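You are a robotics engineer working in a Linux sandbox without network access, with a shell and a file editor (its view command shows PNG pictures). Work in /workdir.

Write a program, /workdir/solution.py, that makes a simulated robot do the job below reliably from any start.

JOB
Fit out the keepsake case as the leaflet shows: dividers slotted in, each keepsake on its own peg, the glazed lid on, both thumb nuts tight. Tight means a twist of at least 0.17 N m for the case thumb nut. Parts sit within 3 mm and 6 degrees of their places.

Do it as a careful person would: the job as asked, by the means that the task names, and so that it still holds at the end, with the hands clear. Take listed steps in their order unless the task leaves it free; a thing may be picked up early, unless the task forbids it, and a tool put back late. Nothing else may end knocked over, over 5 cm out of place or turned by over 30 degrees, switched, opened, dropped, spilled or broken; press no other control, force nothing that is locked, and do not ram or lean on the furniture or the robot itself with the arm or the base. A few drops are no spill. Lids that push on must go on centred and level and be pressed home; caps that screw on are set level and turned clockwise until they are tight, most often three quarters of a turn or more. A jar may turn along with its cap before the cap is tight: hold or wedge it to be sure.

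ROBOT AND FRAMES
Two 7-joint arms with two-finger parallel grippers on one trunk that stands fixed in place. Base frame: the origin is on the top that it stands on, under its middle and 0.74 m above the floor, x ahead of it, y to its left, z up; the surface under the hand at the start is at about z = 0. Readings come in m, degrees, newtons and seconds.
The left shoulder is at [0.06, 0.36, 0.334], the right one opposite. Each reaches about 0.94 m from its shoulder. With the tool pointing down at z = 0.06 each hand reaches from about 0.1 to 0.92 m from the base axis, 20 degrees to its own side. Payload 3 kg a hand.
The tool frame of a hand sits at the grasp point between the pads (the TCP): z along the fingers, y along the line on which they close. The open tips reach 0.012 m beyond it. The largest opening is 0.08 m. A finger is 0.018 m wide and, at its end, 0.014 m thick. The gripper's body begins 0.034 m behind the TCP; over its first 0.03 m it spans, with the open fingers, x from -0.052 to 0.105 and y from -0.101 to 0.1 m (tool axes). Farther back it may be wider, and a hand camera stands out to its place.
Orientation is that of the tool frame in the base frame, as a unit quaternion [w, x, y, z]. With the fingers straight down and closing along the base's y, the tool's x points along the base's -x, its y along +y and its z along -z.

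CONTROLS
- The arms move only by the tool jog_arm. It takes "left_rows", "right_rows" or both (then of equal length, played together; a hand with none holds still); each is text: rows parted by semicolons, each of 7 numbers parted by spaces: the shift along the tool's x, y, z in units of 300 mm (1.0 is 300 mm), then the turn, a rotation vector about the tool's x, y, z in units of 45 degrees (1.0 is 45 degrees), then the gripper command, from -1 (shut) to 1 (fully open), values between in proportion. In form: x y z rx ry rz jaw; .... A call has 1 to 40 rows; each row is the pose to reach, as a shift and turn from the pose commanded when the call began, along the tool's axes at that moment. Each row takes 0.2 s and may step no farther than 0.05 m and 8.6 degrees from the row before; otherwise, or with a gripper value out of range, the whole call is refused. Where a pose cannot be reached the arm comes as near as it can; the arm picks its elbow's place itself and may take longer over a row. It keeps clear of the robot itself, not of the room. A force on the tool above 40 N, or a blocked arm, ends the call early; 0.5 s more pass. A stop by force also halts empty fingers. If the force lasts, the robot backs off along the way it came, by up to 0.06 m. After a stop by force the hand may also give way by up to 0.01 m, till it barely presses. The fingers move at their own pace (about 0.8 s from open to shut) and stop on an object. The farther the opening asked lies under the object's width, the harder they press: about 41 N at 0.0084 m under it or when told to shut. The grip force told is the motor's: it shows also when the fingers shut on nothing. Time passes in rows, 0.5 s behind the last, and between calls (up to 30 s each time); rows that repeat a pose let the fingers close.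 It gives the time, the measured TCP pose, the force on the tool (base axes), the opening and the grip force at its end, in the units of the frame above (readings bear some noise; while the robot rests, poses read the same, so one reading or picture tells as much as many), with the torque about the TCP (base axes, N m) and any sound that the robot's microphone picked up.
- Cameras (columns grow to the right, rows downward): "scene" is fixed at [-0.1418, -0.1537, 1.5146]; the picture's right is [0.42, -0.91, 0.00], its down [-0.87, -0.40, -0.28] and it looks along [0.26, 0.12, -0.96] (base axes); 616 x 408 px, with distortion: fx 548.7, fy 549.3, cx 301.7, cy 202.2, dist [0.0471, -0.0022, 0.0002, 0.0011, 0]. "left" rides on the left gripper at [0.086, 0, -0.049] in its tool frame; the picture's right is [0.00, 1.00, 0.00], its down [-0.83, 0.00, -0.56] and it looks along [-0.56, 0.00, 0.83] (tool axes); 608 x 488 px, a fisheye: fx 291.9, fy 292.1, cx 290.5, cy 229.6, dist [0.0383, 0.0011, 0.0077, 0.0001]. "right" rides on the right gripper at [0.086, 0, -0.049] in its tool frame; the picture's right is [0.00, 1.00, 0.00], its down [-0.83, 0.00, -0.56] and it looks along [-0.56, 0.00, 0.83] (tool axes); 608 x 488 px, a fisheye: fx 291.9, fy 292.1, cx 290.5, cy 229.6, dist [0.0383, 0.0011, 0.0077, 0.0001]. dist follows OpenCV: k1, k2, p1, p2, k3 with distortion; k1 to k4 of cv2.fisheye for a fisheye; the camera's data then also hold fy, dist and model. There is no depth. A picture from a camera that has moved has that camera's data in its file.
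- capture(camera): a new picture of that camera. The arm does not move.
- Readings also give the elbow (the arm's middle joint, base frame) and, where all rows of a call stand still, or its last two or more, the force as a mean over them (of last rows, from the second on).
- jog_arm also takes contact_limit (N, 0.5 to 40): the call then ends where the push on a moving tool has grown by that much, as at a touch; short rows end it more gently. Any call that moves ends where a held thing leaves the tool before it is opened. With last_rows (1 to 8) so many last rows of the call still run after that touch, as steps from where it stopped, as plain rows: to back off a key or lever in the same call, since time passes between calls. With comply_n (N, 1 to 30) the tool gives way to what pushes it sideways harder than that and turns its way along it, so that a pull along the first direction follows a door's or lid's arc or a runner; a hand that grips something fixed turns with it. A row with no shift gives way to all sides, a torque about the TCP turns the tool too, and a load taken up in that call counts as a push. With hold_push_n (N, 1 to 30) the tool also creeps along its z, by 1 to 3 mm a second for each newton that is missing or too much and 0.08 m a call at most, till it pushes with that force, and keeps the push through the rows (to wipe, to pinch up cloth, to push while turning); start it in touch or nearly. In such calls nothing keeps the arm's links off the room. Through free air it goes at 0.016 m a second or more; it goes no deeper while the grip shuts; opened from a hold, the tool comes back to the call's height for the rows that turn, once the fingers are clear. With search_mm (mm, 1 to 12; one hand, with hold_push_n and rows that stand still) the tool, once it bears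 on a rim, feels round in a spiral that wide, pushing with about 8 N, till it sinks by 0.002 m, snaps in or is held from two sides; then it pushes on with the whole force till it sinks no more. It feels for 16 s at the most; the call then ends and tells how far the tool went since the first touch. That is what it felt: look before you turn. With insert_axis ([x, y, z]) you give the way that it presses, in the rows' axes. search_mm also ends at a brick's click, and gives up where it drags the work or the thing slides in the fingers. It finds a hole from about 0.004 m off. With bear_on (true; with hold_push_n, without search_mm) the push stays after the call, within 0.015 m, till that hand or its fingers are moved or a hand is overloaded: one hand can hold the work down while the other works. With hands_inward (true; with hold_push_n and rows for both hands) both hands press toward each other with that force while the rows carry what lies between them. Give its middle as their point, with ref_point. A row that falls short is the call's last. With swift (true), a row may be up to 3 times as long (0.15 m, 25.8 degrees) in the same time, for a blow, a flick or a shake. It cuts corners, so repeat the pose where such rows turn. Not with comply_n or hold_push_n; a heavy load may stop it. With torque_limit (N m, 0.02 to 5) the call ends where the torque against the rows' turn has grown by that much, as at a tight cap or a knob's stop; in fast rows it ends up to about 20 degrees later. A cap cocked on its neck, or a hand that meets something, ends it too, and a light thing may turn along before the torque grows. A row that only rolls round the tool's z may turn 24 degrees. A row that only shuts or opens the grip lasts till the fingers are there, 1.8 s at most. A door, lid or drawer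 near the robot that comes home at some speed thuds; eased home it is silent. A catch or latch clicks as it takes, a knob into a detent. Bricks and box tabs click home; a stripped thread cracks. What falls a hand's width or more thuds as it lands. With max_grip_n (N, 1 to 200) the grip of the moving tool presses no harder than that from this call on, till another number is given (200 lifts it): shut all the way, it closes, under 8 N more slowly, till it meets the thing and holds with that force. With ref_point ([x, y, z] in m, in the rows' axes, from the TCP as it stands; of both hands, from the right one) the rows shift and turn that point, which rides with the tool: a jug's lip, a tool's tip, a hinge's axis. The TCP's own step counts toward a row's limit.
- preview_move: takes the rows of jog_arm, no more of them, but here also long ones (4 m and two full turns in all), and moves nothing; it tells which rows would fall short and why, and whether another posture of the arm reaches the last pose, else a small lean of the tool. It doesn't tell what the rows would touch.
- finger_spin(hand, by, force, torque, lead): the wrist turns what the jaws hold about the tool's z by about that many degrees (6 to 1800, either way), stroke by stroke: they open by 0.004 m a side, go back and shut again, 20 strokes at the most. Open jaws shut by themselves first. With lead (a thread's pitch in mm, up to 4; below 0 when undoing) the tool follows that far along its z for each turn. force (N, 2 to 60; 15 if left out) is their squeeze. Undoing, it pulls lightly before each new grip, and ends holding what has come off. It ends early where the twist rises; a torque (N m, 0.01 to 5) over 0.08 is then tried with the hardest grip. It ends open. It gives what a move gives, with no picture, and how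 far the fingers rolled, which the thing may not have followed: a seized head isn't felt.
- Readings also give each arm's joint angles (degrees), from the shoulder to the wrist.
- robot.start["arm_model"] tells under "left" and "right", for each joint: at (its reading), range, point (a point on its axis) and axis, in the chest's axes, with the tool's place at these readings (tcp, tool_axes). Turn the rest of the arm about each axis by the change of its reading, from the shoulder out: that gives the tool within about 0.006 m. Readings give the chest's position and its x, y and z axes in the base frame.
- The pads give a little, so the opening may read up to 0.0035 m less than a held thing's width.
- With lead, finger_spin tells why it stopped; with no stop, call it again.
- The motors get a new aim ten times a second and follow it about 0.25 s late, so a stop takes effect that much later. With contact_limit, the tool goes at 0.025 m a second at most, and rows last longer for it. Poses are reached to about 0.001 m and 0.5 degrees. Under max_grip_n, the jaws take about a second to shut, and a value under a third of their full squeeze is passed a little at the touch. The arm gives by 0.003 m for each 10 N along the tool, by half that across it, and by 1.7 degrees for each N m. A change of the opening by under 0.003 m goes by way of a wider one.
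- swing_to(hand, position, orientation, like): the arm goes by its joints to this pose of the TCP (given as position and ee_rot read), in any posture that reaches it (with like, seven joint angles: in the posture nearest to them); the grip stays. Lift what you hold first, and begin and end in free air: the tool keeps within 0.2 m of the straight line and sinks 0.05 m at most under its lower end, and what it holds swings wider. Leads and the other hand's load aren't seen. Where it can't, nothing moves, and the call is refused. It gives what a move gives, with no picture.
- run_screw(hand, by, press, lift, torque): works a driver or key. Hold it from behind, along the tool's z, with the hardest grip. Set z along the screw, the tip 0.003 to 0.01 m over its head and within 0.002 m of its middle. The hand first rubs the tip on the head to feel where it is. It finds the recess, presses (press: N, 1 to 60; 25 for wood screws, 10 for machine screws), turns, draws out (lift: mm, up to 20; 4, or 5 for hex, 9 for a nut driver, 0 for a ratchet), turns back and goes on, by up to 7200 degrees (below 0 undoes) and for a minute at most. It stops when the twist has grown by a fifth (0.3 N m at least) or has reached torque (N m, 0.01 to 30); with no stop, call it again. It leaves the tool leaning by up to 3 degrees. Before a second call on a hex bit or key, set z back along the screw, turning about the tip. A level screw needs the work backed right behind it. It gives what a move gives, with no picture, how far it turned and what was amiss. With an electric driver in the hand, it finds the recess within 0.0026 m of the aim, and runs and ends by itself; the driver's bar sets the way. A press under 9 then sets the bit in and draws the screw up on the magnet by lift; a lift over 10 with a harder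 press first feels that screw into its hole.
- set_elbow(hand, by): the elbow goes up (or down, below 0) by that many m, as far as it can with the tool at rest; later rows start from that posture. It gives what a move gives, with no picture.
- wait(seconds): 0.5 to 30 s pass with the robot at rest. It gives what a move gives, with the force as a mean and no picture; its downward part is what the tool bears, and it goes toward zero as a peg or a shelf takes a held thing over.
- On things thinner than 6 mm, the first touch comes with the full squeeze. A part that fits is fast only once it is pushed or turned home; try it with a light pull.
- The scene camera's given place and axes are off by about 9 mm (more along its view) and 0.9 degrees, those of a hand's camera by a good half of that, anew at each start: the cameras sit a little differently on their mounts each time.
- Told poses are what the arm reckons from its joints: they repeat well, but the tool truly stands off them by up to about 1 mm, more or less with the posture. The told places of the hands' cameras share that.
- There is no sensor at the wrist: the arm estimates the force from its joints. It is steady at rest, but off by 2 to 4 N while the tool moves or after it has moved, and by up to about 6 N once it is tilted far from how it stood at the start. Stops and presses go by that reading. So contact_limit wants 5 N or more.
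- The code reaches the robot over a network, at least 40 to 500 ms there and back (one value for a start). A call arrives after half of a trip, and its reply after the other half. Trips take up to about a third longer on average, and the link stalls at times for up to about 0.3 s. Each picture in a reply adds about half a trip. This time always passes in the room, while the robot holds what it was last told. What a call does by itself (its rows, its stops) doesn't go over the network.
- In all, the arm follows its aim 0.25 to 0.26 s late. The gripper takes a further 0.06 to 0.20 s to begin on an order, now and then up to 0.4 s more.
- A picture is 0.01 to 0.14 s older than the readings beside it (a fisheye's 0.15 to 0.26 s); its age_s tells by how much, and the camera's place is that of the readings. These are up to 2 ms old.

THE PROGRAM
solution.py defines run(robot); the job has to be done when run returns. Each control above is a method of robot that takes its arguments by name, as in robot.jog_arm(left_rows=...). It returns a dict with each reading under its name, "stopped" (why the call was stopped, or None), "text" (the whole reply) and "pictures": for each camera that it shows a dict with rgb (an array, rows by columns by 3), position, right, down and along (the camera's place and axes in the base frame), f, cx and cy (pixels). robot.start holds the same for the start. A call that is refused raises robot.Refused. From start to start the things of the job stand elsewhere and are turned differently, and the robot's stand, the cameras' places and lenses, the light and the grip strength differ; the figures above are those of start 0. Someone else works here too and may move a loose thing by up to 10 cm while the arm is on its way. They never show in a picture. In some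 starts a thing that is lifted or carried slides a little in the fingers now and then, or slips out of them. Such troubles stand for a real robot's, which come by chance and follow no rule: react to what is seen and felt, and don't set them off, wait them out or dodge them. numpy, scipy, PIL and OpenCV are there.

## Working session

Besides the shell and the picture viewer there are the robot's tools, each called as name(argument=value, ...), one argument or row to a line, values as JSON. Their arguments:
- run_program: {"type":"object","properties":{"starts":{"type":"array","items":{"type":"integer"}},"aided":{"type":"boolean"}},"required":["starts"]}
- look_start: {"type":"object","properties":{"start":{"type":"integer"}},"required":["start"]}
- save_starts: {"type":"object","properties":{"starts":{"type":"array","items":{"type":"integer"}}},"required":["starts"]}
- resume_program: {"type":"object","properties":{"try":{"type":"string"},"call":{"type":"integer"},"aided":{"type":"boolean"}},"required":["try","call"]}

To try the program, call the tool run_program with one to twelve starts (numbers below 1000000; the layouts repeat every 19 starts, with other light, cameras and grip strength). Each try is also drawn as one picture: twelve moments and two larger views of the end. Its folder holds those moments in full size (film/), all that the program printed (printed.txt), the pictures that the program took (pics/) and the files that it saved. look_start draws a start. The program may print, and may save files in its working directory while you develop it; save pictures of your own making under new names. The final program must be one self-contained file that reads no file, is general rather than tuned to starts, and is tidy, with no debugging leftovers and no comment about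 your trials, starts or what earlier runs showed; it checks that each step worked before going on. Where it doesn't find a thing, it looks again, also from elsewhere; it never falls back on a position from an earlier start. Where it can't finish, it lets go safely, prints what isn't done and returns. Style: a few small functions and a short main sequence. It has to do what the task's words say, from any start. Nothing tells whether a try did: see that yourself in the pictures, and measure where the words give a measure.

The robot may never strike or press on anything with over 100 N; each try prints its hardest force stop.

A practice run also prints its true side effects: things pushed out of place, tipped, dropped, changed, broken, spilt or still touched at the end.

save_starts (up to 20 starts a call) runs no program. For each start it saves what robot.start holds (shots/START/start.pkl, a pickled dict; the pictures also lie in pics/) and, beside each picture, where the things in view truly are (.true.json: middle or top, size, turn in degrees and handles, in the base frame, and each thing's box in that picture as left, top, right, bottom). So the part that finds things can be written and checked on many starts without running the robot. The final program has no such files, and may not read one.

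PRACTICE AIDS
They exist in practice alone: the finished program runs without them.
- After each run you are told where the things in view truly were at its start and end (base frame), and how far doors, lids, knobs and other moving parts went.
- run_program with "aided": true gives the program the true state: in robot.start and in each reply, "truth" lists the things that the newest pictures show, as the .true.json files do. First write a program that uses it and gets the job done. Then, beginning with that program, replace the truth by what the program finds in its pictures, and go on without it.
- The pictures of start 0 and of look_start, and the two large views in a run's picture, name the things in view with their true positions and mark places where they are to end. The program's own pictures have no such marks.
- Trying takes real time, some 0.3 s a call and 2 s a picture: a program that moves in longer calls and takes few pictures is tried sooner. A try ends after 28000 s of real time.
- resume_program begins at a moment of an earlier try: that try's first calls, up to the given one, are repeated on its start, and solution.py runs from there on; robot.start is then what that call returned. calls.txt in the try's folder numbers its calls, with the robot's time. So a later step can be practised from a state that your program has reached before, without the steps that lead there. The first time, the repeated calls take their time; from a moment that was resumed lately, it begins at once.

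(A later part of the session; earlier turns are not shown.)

```bash
cd /workdir/dev; export OMP_NUM_THREADS=1 OPENBLAS_NUM_THREADS=1; (python h1.py 0 1 2 3 4 5 6 7 8 9 > /tmp/h1a.txt 2>&1 &) ; python h1.py 10 11 12 13 14 15 16 17 18 > /tmp/h1b.txt 2>&1; sleep 20; cat /tmp/h1a.txt /tmp/h1b.txt | sed 's/  */ /g' | cut -c1-170
```

```text
10 short divider [242. 295.] tilt 0 direct 2 5.2 right [242. 261. 35. 90. -0. 0.] zone 7.8 0.1s
10 thumb nut [158. 212.] tilt 0 slant 64 1.7 right [155. 213. 16. 165. -3. 0.] tilt after 0 zone 7.0 5.3s
11 short divider [242. 295.] tilt 0 direct 2 5.2 right [242. 261. 35. 90. -0. 0.] zone 7.8 0.0s
13 pine cone [59. 61.] tilt 0 slant 357 1.5 right [ 60. 61. 22. 195. -21. 0.] tilt after 0 zone 11.8 5.8s
13 thumb nut [103. 249.] tilt 0 slant 2 4.2 right [104. 245. 16. 105. -36. 0.] tilt after 0 zone 2.7 2.7s
14 short divider [242. 295.] tilt 0 direct 2 4.4 right [242. 261. 35. 90. -0. 0.] zone 7.8 0.0s
15 pine cone [ 204. -299.] tilt 103 slant 136 17.5 left [ 207. -315. 22. -110. -30. -10.] tilt after 91 zone 4.0 7.5s
15 thread reel [ 132. -249.] tilt 0 slant 232 1.3 left [ 133. -248. 37. -120. -30. 0.] tilt after 0 zone 7.1 5.3s
15 chess pawn [ 52. -80.] tilt 0 direct 10 3.7 left [ 52. -80. 32. -221. -0. 0.] zone 1.9 0.1s
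15 lid [264. 410.] tilt 0 direct 2 3.1 left [320. 445. 27. -58. -0. 0.] zone 66.2 0.0s
missing 16 thumb nut
16 urchin shell [ 605. -175.] tilt 0 slant 249 1.3 right [ 606. -174. 16. 45. -15. 0.] tilt after 0 zone 354.1 9.7s
missing 17 thumb nut
17 short divider [242. 295.] tilt 0 direct 2 5.2 right [242. 261. 35. 90. -0. 0.] zone 7.8 0.0s
17 toy lighthouse [531. -88.] tilt 92 slant 456 12.1 right [558. -88. 17. 10. -18. -0.] tilt after 89 zone 329.4 7.6s
```

```bash
cd /workdir/dev; cat /tmp/h1a.txt | sed 's/  */ /g' | cut -c1-170; pgrep -af 'h1.py|k3.py'; grep -n 'def wring\|way_in\|to_do' p7_steps.py | head
```

```text
1 short divider [242. 295.] tilt 0 direct 2 5.2 right [242. 261. 35. 90. -0. 0.] zone 7.8 0.0s
1 pine cone [ 256. -145.] tilt 103 slant 222 10.0 left [ 256. -166. 18. -80. 54. -0.] tilt after 14 zone 35.4 7.4s
1 table bell [601. -55.] tilt 0 slant 228 1.2 right [600. -56. 18. 60. -21. 0.] tilt after 0 zone 379.1 11.1s
1 chess pawn [58. 69.] tilt 0 slant 340 1.2 right [ 59. 69. 33. 195. -18. 0.] tilt after 0 zone 13.0 4.5s
missing 2 thumb nut
2 chess pawn [ 439. -248.] tilt 99 slant 287 3.0 right [ 439. -280. 18. 90. -36. 0.] tilt after 0 zone 174.0 4.7s
3 chess pawn [ 175. -278.] tilt 0 slant 344 1.0 left [ 176. -277. 33. -150. -21. 0.] tilt after 0 zone 5.3 5.2s
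4 thread reel [ 609. -151.] tilt 0 slant 191 2.1 right [ 608. -152. 27. 45. -39. 0.] tilt after 0 zone 274.9 11.6s
4 chess pawn [145. -12.] tilt 99 slant 472 11.0 left [ 112. -12. 14. -180. -9. 0.] tilt after 90 zone 35.1 5.6s
4 toy lighthouse [ 290. -249.] tilt 92 slant 193 8.7 right [ 290. -275. 17. 100. -36. -0.] tilt after 10 zone 36.3 4.0s
4 lid [288. 401.] tilt 0 direct 4 4.0 right [303. 337. 27. 193. -0. 0.] zone 85.6 0.0s
5 urchin shell [ 92. -218.] tilt 0 slant 175 1.2 left [ 91. -219. 16. -135. -21. 0.] tilt after 0 zone 4.8 4.3s
5 table bell [ 613. -175.] tilt 0 slant 177 1.8 right [ 614. -174. 21. 45. -12. 0.] tilt after 0 zone 365.4 10.1s
5 thumb nut [163. 95.] tilt 24 slant 316 1.8 right [156. 95. 20. 180. -3. -0.] tilt after 0 zone 77.1 4.6s
6 short divider [242. 295.] tilt 0 direct 2 5.1 right [242. 261. 35. 90. -0. 0.] zone 7.8 0.0s
6 chess pawn [580. -30.] tilt 0 slant 274 2.0 right [580. -30. 36. 75. -30. 0.] tilt after 0 zone 363.9 11.7s
6 painted egg [ 74. -38.] tilt 0 slant 358 1.7 left [ 76. -38. 20. -180. -33. 0.] tilt after 0 zone 15.9 4.3s
6 thumb nut [111. 243.] tilt 0 slant 26 2.6 right [111. 242. 16. 105. -33. 0.] tilt after 0 zone 4.2 2.6s
7 short divider [242. 295.] tilt 0 direct 2 5.2 right [242. 261. 35. 90. -0. 0.] zone 7.8 0.0s
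7 thread reel [143. -27.] tilt 90 slant 492 10.5 left [ 118. -27. 16. -180. -9. 0.] tilt after 90 zone 41.8 4.8s
7 painted egg [152. 250.] tilt 0 slant 146 2.1 right [151. 251. 23. 150. -21. 0.] tilt after 0 zone 2.6 3.8s
7 thumb nut [ 90. 213.] tilt 0 slant 153 1.9 right [ 90. 215. 16. 105. -15. 0.] tilt after 0 zone 5.4 3.9s
8 thread reel [ 272. -314.] tilt 90 slant 227 7.6 right [ 272. -341. 22. 90. -39. -0.] tilt after 0 zone 7.0 4.2s
8 toy lighthouse [ 534. -254.] tilt 92 slant 364 11.3 right [ 560. -254. 14. 0. 3. 0.] tilt after 89 zone 304.9 6.1s
9 short divider [242. 295.] tilt 0 direct 2 5.2 right [242. 261. 35. 90. -0. 0.] zone 7.8 0.0s
9 bottle cork [165. -33.] tilt 82 slant 418 7.5 right [141. -33. 18. 10. -0. -0.] tilt after 21 zone 12.6 5.4s
97:    arm, way_in = bench.arm, bench.arm.aim
112:        arm.move(way_in)
266:def wring(arm):
365:    to_do = list(bench.parts)
372:        while to_do:
373:            install(bench, to_do[0])
374:            del to_do[0]
377:        print(f"Stopped: {trouble}. Not done:", ", ".join(part.name for part in to_do))
```

```bash
cd /workdir/dev; cat mk.sh; cat s1.py; cat hook.py; wc -l p[0-9]_*.py; ls runs 2>/dev/null | tail -5; ls /workdir
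```

```text
#!/bin/bash
# mk.sh test.py : build solution.py from modules + dev hook + test
cd /workdir/dev; cat p[0-9]_*.py hook.py "$@" > ../solution.py; python -c "import ast;ast.parse(open('../solution.py').read())"


SIG={0: {'keepsake case': [0.407, 0.115], 'urchin shell': [0.271, -0.251], 'pine cone': [0.385, -0.061], 'chess pawn': [0.402, -0.107], 'painted egg': [0.115, -0.097], 'glazed case lid': [0.368, 0.452]}, 1: {'keepsake case': [0.407, 0.215], 'urchin shell': [0.177, 0.061], 'pine cone': [0.256, -0.163], 'chess pawn': [0.058, 0.069], 'painted egg': [0.503, -0.128], 'glazed case lid': [0.347, 0.475]}, 2: {'keepsake case': [0.407, 0.115], 'urchin shell': [0.13, -0.104], 'pine cone': [0.289, -0.281], 'chess pawn': [0.439, -0.267], 'painted egg': [0.278, -0.174], 'glazed case lid': [0.273, 0.393]}, 3: {'keepsake case': [0.407, 0.115], 'urchin shell': [0.508, -0.154], 'pine cone': [0.139, -0.051], 'chess pawn': [0.175, -0.278], 'painted egg': [0.12, 0.031], 'glazed case lid': [0.304, 0.354]}, 4: {'keepsake case': [0.4, 0.118], 'urchin shell': [0.288, -0.12], 'pine cone': [0.226, -0.246], 'chess pawn': [0.126, -0.012], 'painted egg': [0.378, -0.262], 'glazed case lid': [0.288, 0.401]}, 5: {'keepsake case': [0.407, 0.115], 'urchin shell': [0.092, -0.218], 'pine cone': [0.317, -0.075], 'chess pawn': [0.127, -0.063], 'painted egg': [0.31, -0.271], 'glazed case lid': [0.299, 0.461]}, 6: {'keepsake case': [0.421, 0.202], 'urchin shell': [0.114, 0.152], 'pine cone': [0.418, -0.222], 'chess pawn': [0.58, -0.03], 'painted egg': [0.074, -0.038], 'glazed case lid': [0.3, 0.557]}, 7: {'keepsake case': [0.407, 0.215], 'urchin shell': [0.589, -0.084], 'pine cone': [0.265, -0.128], 'chess pawn': [0.22, 0.035], 'painted egg': [0.152, 0.25], 'glazed case lid': [0.386, 0.544]},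 8: {'keepsake case': [0.407, 0.065], 'urchin shell': [0.2, -0.111], 'pine cone': [0.117, -0.07], 'chess pawn': [0.374, -0.196], 'painted egg': [0.42, -0.14], 'glazed case lid': [0.317, 0.34]}, 9: {'keepsake case': [0.407, 0.215], 'urchin shell': [0.269, -0.13], 'pine cone': [0.2, 0.028], 'chess pawn': [0.3, 0.037], 'painted egg': [0.131, 0.175], 'glazed case lid': [0.367, 0.503]}, 10: {'keepsake case': [0.407, 0.215], 'urchin shell': [0.432, -0.101], 'pine cone': [0.464, -0.179], 'chess pawn': [0.329, -0.185], 'painted egg': [0.143, 0.073], 'glazed case lid': [0.347, 0.475]}, 11: {'keepsake case': [0.407, 0.215], 'urchin shell': [0.294, -0.182], 'pine cone': [0.2, -0.162], 'chess pawn': [0.188, -0.097], 'painted egg': [0.409, -0.109], 'glazed case lid': [0.288, 0.536]}, 12: {'keepsake case': [0.407, 0.115], 'urchin shell': [0.537, -0.132], 'pine cone': [0.078, -0.126], 'chess pawn': [0.144, 0.134], 'painted egg': [0.47, -0.162], 'glazed case lid': [0.339, 0.475]}, 13: {'keepsake case': [0.407, 0.165], 'urchin shell': [0.18, -0.008], 'pine cone': [0.059, 0.061], 'chess pawn': [0.2, -0.154], 'painted egg': [0.123, 0.111], 'glazed case lid': [0.294, 0.449]}, 14: {'keepsake case': [0.404, 0.172], 'urchin shell': [0.108, 0.132], 'pine cone': [0.416, -0.061], 'chess pawn': [0.107, 0.04], 'painted egg': [0.187, -0.132], 'glazed case lid': [0.302, 0.529]}, 15: {'keepsake case': [0.357, 0.065], 'urchin shell': [0.267, -0.154], 'pine cone': [0.204, -0.317], 'chess pawn': [0.052, -0.08], 'painted egg': [0.522, -0.259], 'glazed case lid': [0.264, 0.41]}, 16: {'keepsake case': [0.432, 0.086], 'urchin shell': [0.605, -0.175], 'pine cone': [0.297, -0.092], 'chess pawn': [0.457, -0.178], 'painted egg': [0.194, -0.005], 'glazed case lid': [0.36, 0.429]}, 17: {'keepsake case': [0.407, 0.215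], 'urchin shell': [0.211, 0.033], 'pine cone': [0.078, -0.054], 'chess pawn': [0.226, -0.161], 'painted egg': [0.101, 0.205], 'glazed case lid': [0.346, 0.559]}, 18: {'keepsake case': [0.407, 0.015], 'urchin shell': [0.397, -0.173], 'pine cone': [0.536, -0.261], 'chess pawn': [0.108, -0.04], 'painted egg': [0.219, -0.158], 'glazed case lid': [0.356, 0.344]}}
SUB={}
def main(robot):
    DEV['limit'],DEV['patience']=1900,5
    T={t['name']:t['centre'][:2] for t in robot.start.get('truth') or []}
    n=min(SIG,key=lambda n:np.mean([np.linalg.norm(np.subtract(T[k],v)) for k,v in SIG[n].items() if k in T] or [9]))
    if T and n in SUB: DEV['subset']=SUB[n]
    log('layout',n,DEV.get('subset'))
    _run(robot)


# ---------------------------------------------------------------- DEV ONLY
import pickle, time, traceback, builtins, resource
np.set_printoptions(precision=4, suppress=True, linewidth=250)
def P(T): return np.r_[T[:3,3]*1000,Rotation.from_matrix(T[:3,:3]).as_euler('ZYX',degrees=True)].round(1).tolist()
def mm(v): return (v*[1e3,1e3,1e3,1,1,1]).round(1).tolist()
TN={'case':'keepsake case','lid':'glazed case lid','thumb nut':'case thumb nut'}
LOG=open('log.txt','w',buffering=1); DEV=dict(fits=[],states=[],loads=[],depth=0)
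def log(*a): builtins.print('#%d t%.0f'%(DEV['spy'].n,DEV['spy'].last['time_s']),*a,file=LOG)
class Abort(BaseException): pass
class Skip(BaseException): pass
def print(*a):
    log('PRINT',*a); builtins.print(*a); DEV['prints']=DEV.get('prints',0)+1
    if DEV['prints']==DEV.get('patience',99): raise Skip()
class Spy:
    def __init__(s, robot):
        s.r=robot; s.start=robot.start; s.Refused=robot.Refused; s.n=0; s.shots={}; s.last=robot.start; s.truth={}; DEV['spy']=s; s.note(robot.start)
    def note(s,r):
        names={t['name'] for t in r.get('truth') or []}
        b=DEV.get('bench')
        for n in names:
            new=[t for t in r['truth'] if t['name']==n]; old=s.truth.get(n)
            if old and not (b and b.load and TN.get(b.load.name,b.load.name)==n):
                for t in new:
                    o=min(old,key=lambda o:np.linalg.norm(np.subtract(o['centre'],t['centre'])))
                    if np.linalg.norm(np.subtract(o['centre'],t['centre']))>.0025 and len(new)<=len(old) and not (b and DEV.get('part') and TN.get(DEV['part'].name,DEV['part'].name)==n and t['centre'][2]>.025 and abs(t['centre'][0]-b.case.pose[0,3])<.08): log('TRUTH-CHANGE',n,o['centre'],'->',t['centre'],'tilt',t['tilt'])
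            if old and len(new)<len(old): 
                for t in new: old=sorted(old,key=lambda o:np.linalg.norm(np.subtract(o['centre'],t['centre'])))[1:]
                new=new+old
            s.truth[n]=new
    def __getattr__(s,name):
        def call(**kw):
            if s.last['time_s']>DEV.get('limit',2600): raise Abort()
            r=getattr(s.r,name)(**kw); s.n+=1
            if name=='capture':
                h=kw['camera']; c={k:v for k,v in r['pictures'][h].items() if k!='rgb'}; c.update(truth=r.get('truth'),hand=h,opening=s.last.get(h+'_opening'),call=s.n)
                s.shots[s.n]=c; s.note(r)
            elif name!='preview_move':
                s.last=r
                extra=[l[:200] for l in r['text'].split('\n') if l.strip() and not l.startswith(('left_','right_','chest','time_s','truth','stops so far','head pan')) and 'joints allow' not in l and 'as much as was asked' not in l]
                if extra or (r['stopped'] and 'as much as was asked' not in r['stopped']): log(name,'STOP' if r['stopped'] else '',r['stopped'],extra,[round(x) for x in r[kw['hand']+'_joint angles']] if 'hand' in kw else '')
            elif 'every row is in reach' not in r: log('preview',r['text'][:160].replace('\n',' '))
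            return r
        return call
def nearest_truth(name,c):
    ts=DEV['spy'].truth.get(TN.get(name,name))
    return min(ts,key=lambda t:np.linalg.norm(np.subtract(t['centre'],c))) if ts else None
def terr(thing,pose=None):
    pose=thing.pose if pose is None else pose
    if pose is None: return 'NONE '+str([(t['centre'],t['tilt']) for t in DEV['spy'].truth.get(TN.get(thing.name,thing.name),[])])
    c=(pose@thing.kind.middle)[:3,3]; t=nearest_truth(thing.name,c)
    if t is None: return 'at %s tilt %d'%((c*1e3).round().tolist(),lean(pose))
    e=(c-t['centre'])*1e3; bad=np.linalg.norm(e[:2])>6 or abs(lean(pose)-t['tilt'])>15
    return '%sat %s err %s tilt %d/%d'%('BAD ' if bad else '',(c*1e3).round().tolist(),e.round(1).tolist(),lean(pose),t['tilt'])
def state(b):
    return dict(call=DEV['spy'].n,arm=b.arm.side,mounts=[a.mount for a in b.arms],gaps=[a.gap for a in b.arms],case=b.case.pose,mat=b.mat,parts=[(p.pose,p.seated) for p in b.parts],fix=[(('leaflet' if s is LEAFLET else 'holder'),p) for s,p in b.fixtures[3:]])
def dump(): pickle.dump(dict(shots=DEV['spy'].shots,states=DEV['states'],loads=DEV['loads']),open('meta.pkl','wb'))
def watch(name,after=None,before=None,owner=None):
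    old=getattr(owner,name) if owner else globals()[name]
    def new(*a,**k):
        n=len(DEV['fits']); pre=before(*a) if before else None
        try: r=old(*a,**k)
        except Trouble as e:
            log(name,'TROUBLE',e,' '.join(DEV['fits'][n:][-12:])); raise
        if after:
            m=after(r,pre,*a)
            if m is not None: log(name,m,'|',' '.join(DEV['fits'][n:][-12:]))
        return r
    setattr(owner,name,new) if owner else globals().__setitem__(name,new)
_fit=fit
def fit(*a,**k):
    r=_fit(*a,**k); DEV['fits'].append('%s%.2f/%d'%('' if lean(r.pose)<3 else '%d:'%lean(r.pose),r.support,r.count)); DEV['fit']=r; return r
def pre_install(b,p):
    DEV['part']=p; DEV['states'].append(state(b)); dump(); log('=====',p.name,'cpu %.0f'%time.process_time())
def pre_load(b):
    DEV['loads'].append((DEV['spy'].n+2,b.load.name,b.in_hand)); return b.in_hand
def held(b): return str(P(FINGERS_DOWN@b.in_hand))+' '+terr(b.load,b.arm.tool@b.in_hand)
watch('wring',lambda r,_,a: '%.2f %s'%(r,J(a)))
watch('search',lambda r,_,b,t,*s: t.name+' '+terr(t))
watch('calibrate',lambda r,_,b,v: '%s mount %s case %s'%(b.arm.side,P(b.arm.mount),P(b.case.pose)))
watch('install',None,pre_install)
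_install=install
def install(b,p):
    if b.parts.index(p) not in DEV.get('subset',range(15)): return
    DEV['prints']=0
    try: _install(b,p)
    except Skip:
        log('SKIP',p.name); DEV['prints']=-99; free_hand(b)
watch('approach',lambda r,_,b,p: '%s %s direct %s'%(b.arm.side,mm(b.arm.stance(p.pose@r[0])),r[1]))
watch('look_closer',lambda r,_,b,p: terr(p)+' doubtful %s'%p.doubtful)
watch('close_in',lambda r,_,b,p,g: terr(p))
watch('goes_in',lambda r,_,*a: 'MISS' if not r else None)
watch('take',lambda r,_,b,p: 'width %.1f in hand %s'%(b.width*1e3,P(FINGERS_DOWN@b.in_hand)))
watch('look_at_load',lambda r,pre,b: 'change %s %s'%(P(inverse(pre)@b.in_hand),terr(b.load,b.arm.tool@b.in_hand)),pre_load)
watch('take_aim',lambda r,_,b,p: 'goal %s case %s %s'%(mm(r),P(b.case.pose)[:4],(nearest_truth('case',np.zeros(3)) or {}).get('centre')))
watch('lower',lambda r,_,a,s,*k: 'left %.1f lag %s F %s'%(r*1e3,mm(a.at-s)[:4],DEV['spy'].last[a.side+'_contact_force']+DEV['spy'].last[a.side+'_wrist_torque']),owner=Arm)
watch('set_down',lambda r,p,b: terr(p),lambda b:b.load)
watch('check_seat',lambda r,_,b,p: terr(p)+' fit '+str(P(inverse(p.pose)@DEV['fit'].pose))+' sup %.2f'%DEV['fit'].support)
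watch('draw_aside',lambda r,pre,b: str(mm(b.arm.at-pre)),lambda b:b.arm.at)
watch('tighten',lambda r,_,b,p: str(DEV['spy'].truth.get('case thumb nut')))
def J(arm): return [round(x) for x in DEV['spy'].last[arm.side+'_joint angles']]
watch('tuck',lambda r,pre,a: None if abs(J(a)[0]-40)<15 and abs(pre[2])<70 else '%s %s -> %s'%(a.side,pre,J(a)),lambda a: J(a),owner=Arm)
watch('make_out',lambda r,_,b,v: 'mat %s case %s'%(P(b.mat),P(b.case.pose)))
_Bench=Bench
class Bench(_Bench):
    def __init__(s,*a): super().__init__(*a); DEV['bench']=s
_run=run
def run(robot):
    robot=Spy(robot)
    try: globals().get('main',_run)(robot)
    except Abort: builtins.print('DEV ABORT')
    except Exception: builtins.print(traceback.format_exc()); log(traceback.format_exc())
    log('END cpu %.0f rss %.0f MB'%(time.process_time(),resource.getrusage(resource.RUSAGE_SELF).ru_maxrss/1e3)); dump()
  211 p1_geom.py
  155 p2_view.py
  247 p3_find.py
  120 p4_arm.py
  157 p5_bench.py
  143 p6_survey.py
  378 p7_steps.py
 1411 total
dev
pics
runs
shots
solution.py
start0
```

```bash
cd /workdir/dev; cat p1_geom.py p2_view.py
```

```text
"""Fit out the keepsake case: dividers, keepsakes, lid and thumb nuts, in the leaflet's order.

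Lengths are in metres and angles in degrees. A frame is a 4 x 4 matrix; a part's frame sits in the
middle of its underside, with z up. A stance is a tool pose as x, y, z, yaw, pitch, roll, where
all angles zero means fingers down and the camera on the robot's side.
"""
import itertools
from collections import namedtuple
from contextlib import suppress
from functools import cached_property

import cv2
import numpy as np
from scipy.ndimage import gaussian_filter, gaussian_filter1d
from scipy.spatial.transform import Rotation

MM = 0.001
UP = np.array([0.0, 0.0, 1.0])
SPOKES = np.array([[np.cos(angle), np.sin(angle), 0] for angle in np.radians(np.arange(0, 360, 6))])


class Trouble(Exception):
    """A step did not work out."""


# ---------------------------------------------------------------- frames

def frame(x=0.0, y=0.0, z=0.0, yaw=0.0, pitch=0.0, roll=0.0):
    angles = np.radians([yaw, pitch, roll])
    (cy, cp, cr), (sy, sp, sr) = np.cos(angles).tolist(), np.sin(angles).tolist()
    return np.array([[cy * cp, cy * sp * sr - sy * cr, cy * sp * cr + sy * sr, x],
                     [sy * cp, sy * sp * sr + cy * cr, sy * sp * cr - cy * sr, y],
                     [-sp, cp * sr, cp * cr, z], [0, 0, 0, 1]])


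def inverse(of):
    return np.linalg.inv(of)


def apply(of, points):
    return np.asarray(points, float) @ of[:3, :3].T + of[:3, 3]


def unit(vectors):
    return vectors / (np.linalg.norm(vectors, axis=-1, keepdims=True) + 1e-12)


def heading(of, axis=0):
    return np.degrees(np.arctan2(of[1, axis], of[0, axis]))


def lean(of):
    return np.degrees(np.arccos(np.clip(of[2, 2], -1, 1)))


def wrap(angle, period=360):
    return (angle + period / 2) % period - period / 2


def level(of, z):
    return frame(*of[:2, 3], z, heading(of))


def apart(one, other):
    """The distance between two frames and the angle between their z axes."""
    between = inverse(one) @ other
    return np.array([np.linalg.norm(between[:3, 3]), lean(between)])


FINGERS_DOWN = frame(pitch=180)


def tool_frame(stance):
    return frame(*stance) @ FINGERS_DOWN


def stance_of(tool, near_yaw=0.0):
    turn = tool @ FINGERS_DOWN
    pitch, roll = np.degrees(np.arctan2([-turn[2, 0], turn[2, 1]], [np.hypot(*turn[:2, 0]), turn[2, 2]]))
    return np.array([*tool[:3, 3], near_yaw + wrap(heading(turn) - near_yaw), pitch, roll])


# ---------------------------------------------------------------- shapes (sizes given in mm)

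class Block:
    """A box with boxes cut out of it; each is (middle x, middle y, length, width, bottom, top)."""

    def __init__(self, box, *cuts):
        boxes = np.array([box, *cuts], float) * MM
        self.middles = np.c_[boxes[:, :2], boxes[:, 4:].mean(1)]
        self.halves = np.c_[boxes[:, 2:4], boxes[:, 5] - boxes[:, 4]] / 2
        self.height = boxes[0, 5]
        self.points, self.tangents = self._creases()

    def distance(self, points):
        """Roughly how far points are outside; below zero inside."""
        axes = np.moveaxis(points, -1, 0)
        each = [np.max([np.abs(axis - middle) - half for axis, middle, half in zip(axes, *box)], axis=0)
                for box in zip(self.middles, self.halves)]
        return np.max([each[0], *(-cut for cut in each[1:])], axis=0)

    def edges(self, eye):
        return self.points, self.tangents

    def skin(self, spacing=0.005):
        """Points on the faces of the uncut box."""
        middle, half = self.middles[0], self.halves[0]
        steps = np.stack(np.meshgrid(*(np.linspace(-1, 1, int(2 * h / spacing) + 2) for h in half)), axis=-1).reshape(-1, 3)
        return middle + half * steps[np.abs(steps).max(1) == 1]

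    def _creases(self):
        points, tangents = [], []
        signs = np.array(list(itertools.product((-1, 1), repeat=2)))
        lows, highs = self.middles - self.halves, self.middles + self.halves
        lows, highs = np.maximum(lows, lows[0]), np.minimum(highs, highs[0])
        for (middle, half), axis, sign in itertools.product(zip((lows + highs) / 2, (highs - lows) / 2), range(3), signs):
            along, *across = np.roll(np.eye(3), -axis, axis=0)
            count = int(np.clip(half[axis] / (2.5 * MM), 5, 40))
            line = middle + (np.linspace(-1, 1, 2 * count + 1)[1::2, None] * along + sign @ across) * half
            solid = (self.distance(line[:, None] + signs @ across * 0.1 * MM) < 0).sum(1)
            points.extend(line[solid % 2 == 1])
            tangents.extend([along] * np.sum(solid % 2))
        return np.array(points), np.array(tangents)


class Turned:
    """A solid of revolution; its profile is a row of (radius, height) from the foot up."""

    def __init__(self, *profile):
        self.radii, self.heights = np.array(profile, float).T * MM
        self.height, self.radius = self.heights[-1], self.radii.max()

    def radius_at(self, height):
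        return np.interp(height, self.heights, self.radii)

    def distance(self, points):
        height = points[..., 2]
        aside = np.sqrt(points[..., 0] ** 2 + points[..., 1] ** 2) - self.radius_at(height)
        return np.max([aside, -height, height - self.height], axis=0)

    def skin(self):
        return np.vstack([radius * SPOKES[::5] + height * UP for radius, height in zip(self.radii, self.heights)])

    def edges(self, eye):
        """Points on the outline as seen from eye, with the outline's direction."""
        points = [radius * SPOKES + height * UP for radius, height in zip(self.radii, self.heights)]
        tangents = [np.cross(UP, SPOKES)] * len(points)
        for low, high in itertools.pairwise(np.c_[self.radii, self.heights]):
            flare, rise = high - low
            grazing = (low[0] + flare * (eye[2] - low[1]) / rise) / (np.hypot(*eye[:2]) + 1e-9)
            for side in (-1, 1) if abs(grazing) < 1 else ():
                angle = np.arctan2(eye[1], eye[0]) + side * np.arccos(grazing)
                plane = np.array([[np.cos(angle), np.sin(angle), 0], UP])
                share = np.linspace(0, 1, int(np.hypot(flare, rise) / MM) + 2)[1:-1, None]
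                points.append((low + share * (high - low)) @ plane)
                tangents.append(np.tile(unit((high - low) @ plane), (len(share), 1)))
        points, tangents = np.vstack(points), np.vstack(tangents)
        behind = ~blocked(self, points, 2 * points - eye, 0.04)
        return points[behind], tangents[behind]


class Assembly:
    """Shapes that belong together, each with its frame."""

    def __init__(self, *members):
        self.members = members

    def distance(self, points):
        return np.min([shape.distance(apply(inverse(pose), points)) for shape, pose in self.members], axis=0)

    def skin(self):
        return np.vstack([apply(pose, shape.skin()) for shape, pose in self.members])

    def edges(self, eye):
        each = [(pose, *shape.edges(apply(inverse(pose), eye))) for shape, pose in self.members]
        return (np.vstack([apply(pose, points) for pose, points, _ in each]),
                np.vstack([tangents @ pose[:3, :3].T for pose, _, tangents in each]))


def blocked(shape, points, eye, length=0.1):
    """Whether shape stands in the first stretch of the way from each point to eye."""
    way = length * np.linspace(0.1, 1, 48)[:, None] ** 2
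    return shape.distance(points[:, None] + unit(eye - points)[:, None] * way).min(1) < -0.1 * MM


MAT_Z = 0.009
FLOOR, RIM, PEG_TOP, STUD_TOP, STUD_X = 0.008, 0.049, 0.0155, 0.073, 0.133
DIVIDER_HEIGHT, LID_HEIGHT, CELL = 0.026, 0.016, 0.062
CASE = Block((0, 0, 288, 148, 0, 49), (0, 0, 244, 120, 8, 100))
LONG_DIVIDER = Block((0, 0, 249, 4, 0, 26), *[(x, 0, 4.8, 5, 12.7, 27) for x in (-62, 0, 62)])
SHORT_DIVIDER = Block((0, 0, 124.8, 4, 0, 26), (0, 0, 4.8, 5, -1, 13.3))
LID = Block((0, 0, 288, 148, 0, 16), (0, 0, 244, 116, -40, 56))
STUDS = Assembly(*[(Turned((6, 49), (6, 73)), frame(x)) for x in (-STUD_X, STUD_X)])
HOLDER = Block((0, 0, 18, 22, 0, 11))
MAT = Block((0, 0, 350, 700, 0, 9))
LEAFLET = Block((100, 0, 200, 420, 0, 323))
WALL = Assembly((Block((272, 0, 200, 3000, 0, 900)), frame()), (Block((254, 0, 200, 3000, 175, 900)), frame()))
ARM_BASE = Assembly((Turned((78, 0), (72, 140), (65, 200), (65, 420)), frame()),
                    (Block((-80, 0, 150, 190, 0, 120)), frame()))
MAST = Assembly((Turned((52, 0), (52, 30), (25, 31), (25, 600)), frame(-0.02)), (Block((-20, 0, 120, 50, 0, 115)), frame()))
SHAPES = {
    "urchin shell": Turned((8.5, 0), (13.5, 3.4), (15, 7), (15, 11.3), (13.3, 16.4), (9.2, 19.7), (3, 22)),
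    "pine cone": Turned((7, 0), (11, 4.7), (13.4, 13.6), (12.4, 21.2), (8.1, 30), (3.1, 37)),
    "thread reel": Turned((11.3, 0), (12.8, 1.3), (12.8, 3), (12.1, 3.3), (12.1, 28.7), (12.8, 29), (12.8, 30.7), (11.3, 32)),
    "table bell": Turned((13.7, 0), (14, 1.2), (11.2, 4.5), (9.8, 17.5), (3, 23.5), (2.8, 29), (4.6, 31.1), (1.8, 36)),
    "bottle cork": Turned((11.9, 0), (10.4, 18.1), (13.4, 20.9), (13.6, 29.3), (7.8, 35)),
    "chess pawn": Turned((12.3, 0), (12.9, 6.5), (7.5, 10.5), (4.8, 22), (9.8, 23.3), (5.4, 24.5), (8.1, 30.5), (7.2, 35.5), (2.5, 38)),
    "toy lighthouse": Turned((12.3, 0), (8.6, 25.5), (10.5, 25.8), (10.5, 27), (6.4, 27.2), (7.1, 31.8), (0.7, 38)),
    "painted egg": Turned((5.9, 0), (10.4, 3.5), (12.4, 8.2), (13.2, 14.8), (12.3, 21.3), (9.7, 27.8), (5.7, 32.6), (1, 35)),
    "thumb nut": Turned((11.5, 0), (12.3, 0.8), (12.3, 9.2), (11.5, 10)),
}


# ---------------------------------------------------------------- pictures

CAMERA_MOUNT = frame(0.086, 0, -0.049) @ frame(pitch=-34.2) @ frame(yaw=90)


def finger_thickness(z):
    """A finger's thickness at a place along the tool's z."""
    return np.interp(z, [-0.021, -0.005], [0.0236, 0.013])


class View:
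    """A picture of a hand's fisheye camera; error is how the camera really sits on its mount."""

    def __init__(self, picture, gap, error):
        self.image = picture["rgb"].astype(np.float32)
        self.focal = np.array([picture["f"], picture["fy"]])
        self.centre = np.array([picture["cx"], picture["cy"]])
        self.lens = [*picture["dist"][::-1], 1.0]
        self.told = frame(*picture["position"])
        self.told[:3, :3] = Rotation.from_matrix(np.c_[picture["right"], picture["down"], picture["along"]]).as_matrix()
        self.tool = self.told @ inverse(CAMERA_MOUNT)
        self.camera = self.told @ error
        self.gap = gap

    def project(self, points):
        x, y, z = np.moveaxis(apply(inverse(self.camera), points), -1, 0)
        aside = np.sqrt(x * x + y * y) + 1e-12
        angle = np.arctan2(aside, z)
        scale = angle * np.polyval(self.lens, angle ** 2) / aside
        return np.stack([x * scale * self.focal[0] + self.centre[0], y * scale * self.focal[1] + self.centre[1]], axis=-1)

    def sees(self, points):
        """Whether points are in the picture and not behind the hand itself."""
        pixels = self.project(points)
        seen = np.all((pixels > 4) & (pixels < np.array(self.image.shape[1::-1]) - 5), axis=-1)
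        seen &= np.linalg.norm((pixels - self.centre) / self.focal, axis=-1) < 1.08
        eye = apply(inverse(self.tool), self.camera[:3, 3])
        way = apply(inverse(self.tool), points) - eye
        for x in (-0.009, -0.003, 0.003, 0.009):
            share = (x - eye[0]) / np.minimum(way[..., 0], -1e-9)
            out, z = np.abs(eye[1] + share * way[..., 1]) - self.gap / 2, eye[2] + share * way[..., 2]
            finger = (out > -MM) & (out < finger_thickness(z) + 3 * MM) & (z < 0.013)
            seen &= ~((share < 1) & (finger | (z < -0.031)))
        return seen


def sample(image, pixels):
    flat = pixels.reshape(-1, pixels.shape[-2], 2).astype(np.float32)
    return cv2.remap(image, flat, None, cv2.INTER_LINEAR).reshape(pixels.shape[:-1] + image.shape[2:])


# ---------------------------------------------------------------- fitting shapes to edges

Fit = namedtuple("Fit", "pose support count")
SCAN = np.arange(-24, 24.1, 0.25)


def edge_scan(shape, pose, view, in_front=()):
    """The shape's visible edge points, their picture normals, and the edge strength along those."""
    eye = apply(inverse(pose), view.camera[:3, 3])
    points, tangents = shape.edges(eye)
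    seen = view.sees(apply(pose, points))
    seen[seen] = ~blocked(shape, points[seen], eye)
    for other, other_pose in in_front:
        into = inverse(other_pose) @ pose
        seen[seen] = ~blocked(other, apply(into, points[seen]), apply(into, eye), 0.15)
    points, tangents = points[seen], tangents[seen]
    if len(points) < 3:
        return np.zeros((0, 3)), np.zeros((0, 2)), np.zeros((0, len(SCAN)))
    pixels = view.project(apply(pose, points))
    along = unit(view.project(apply(pose, points + 0.1 * MM * tangents)) - pixels)
    normals = along[:, ::-1] * [-1, 1]
    line = pixels[:, None] + SCAN[:, None] * normals[:, None]
    colours = np.mean([sample(view.image, line + shift * along[:, None]) for shift in (-1, 0, 1)], axis=0)
    return points, normals, 4 * np.linalg.norm(gaussian_filter1d(colours, 2.5, axis=1, order=1), axis=2)


def scan_index(offsets):
    return np.clip(np.rint((offsets - SCAN[0]) * 4).astype(int), 2, len(SCAN) - 3)


def best_step(slopes, strength, now, reach):
    """The change of parameters that puts most points on edges, by a search that narrows down."""
    chance, rows, step = np.random.default_rng(0), np.arange(len(slopes)), np.zeros(len(now))
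    for spread in np.geomspace(reach / 2, 0.4, 8):
        score = gaussian_filter1d(strength / (strength + 8), 4 * min(spread / 3, 1.2), axis=1)
        scatter = np.linalg.inv(slopes.T @ slopes / (len(rows) * spread ** 2) + np.eye(len(now)))
        tries = np.vstack([step, chance.multivariate_normal(step, scatter, 500)])
        merit = score[rows, scan_index(tries @ slopes.T)].mean(1) - 0.002 * np.sum((now + tries) ** 2, axis=1)
        step = tries[np.argsort(-merit)[:4]].mean(0)
    return step


def nearest_edges(strength, offsets):
    """The edge next to each offset, to a fraction of a pixel, and whether there is one."""
    rows = np.arange(len(offsets))
    peaks = (strength >= np.roll(strength, 1, 1)) & (strength >= np.roll(strength, -1, 1))
    at = scan_index(SCAN[np.argmax(peaks * strength * np.exp(-0.5 * (SCAN - offsets[:, None]) ** 2), axis=1)])
    before, peak, after = (strength[rows, at + shift] for shift in (-1, 0, 1))
    found = SCAN[at] + 0.125 * np.clip((after - before) / (2 * peak - before - after + 1e-9), -1, 1)
    return found, (peak > 3) & (np.abs(found - offsets) < 2)


def fit_edges(shape, views, pose_in, spread, reaches, in_front=()):
    """Parameters that lay the shape's edges on those in the views; pose_in(view, parameters) places it."""
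    spread = np.array(spread, float)
    now, probes = np.zeros(len(spread)), np.eye(len(spread)) * 1e-3
    for reach in reaches:
        slopes, strength = [], []
        for view in views:
            points, normals, scan = edge_scan(shape, pose_in(view, now * spread), view, in_front)
            base, *moved = (view.project(apply(pose_in(view, (now + probe) * spread), points)) for probe in (0, *probes))
            slopes.append(np.sum((np.array(moved) - base) * normals, axis=2).T / 1e-3)
            strength.append(scan)
        slopes, strength = np.vstack(slopes), np.vstack(strength)
        if len(slopes) < 12:
            return now * spread, 0.0, 0
        step = best_step(slopes, strength, now, reach) if reach > 1 else 0 * now
        for _ in range(6):
            found, there = nearest_edges(strength, slopes @ step)
            weights = there / (1 + ((found - slopes @ step) / 0.5) ** 2)
            step = np.linalg.solve(slopes.T * weights @ slopes + np.eye(len(now)), slopes.T @ (weights * found) - now)
        now += step
    return now * spread, np.mean(there & (np.abs(found - slopes @ step) < 1)), len(slopes)


def fit(shape, guess, views, shift_mm, turn_deg, reaches=(8, 3, 1), in_front=(), about=0.0):
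    """Refine a pose that is known to within shift_mm along its axes and turn_deg about them."""
    def pose_in(_, p):
        return guess @ frame(z=about) @ frame(*p[:3], *p[:2:-1]) @ frame(z=-about)

    spread = np.r_[np.broadcast_to(shift_mm, 3) * MM, np.broadcast_to(turn_deg, 3)]
    found, support, count = fit_edges(shape, views, pose_in, spread, reaches, in_front)
    return Fit(pose_in(None, found), support, count)


def fit_mount(views, case):
    """The camera's error on its mount and the case's pose, from uncorrected views of the case."""
    def pose_in(view, p):
        return view.told @ inverse(view.told @ frame(*p[:6])) @ guess @ frame(*p[6:])

    chance, best, mount = np.random.default_rng(0), 0.55, None
    spread = [6 * MM, 6 * MM, 9 * MM, 0.8, 0.8, 0.8, 6 * MM, 6 * MM, 0.2 * MM, 2]
    for tries in range(24):
        guess = level(case, MAT_Z) @ frame(*chance.normal(size=4) * [7 * MM, 7 * MM, 0, 1])
        found, support, _ = fit_edges(CASE, views, pose_in, spread, (20, 10, 4, 1, 1))
        if support > best:
            best, mount, case = support, frame(*found[:6]), guess @ frame(*found[6:])
        if best > 0.84 and tries > 6:
            break
    if mount is None:
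        raise Trouble("the pictures of the case do not agree")
    return mount, case
```

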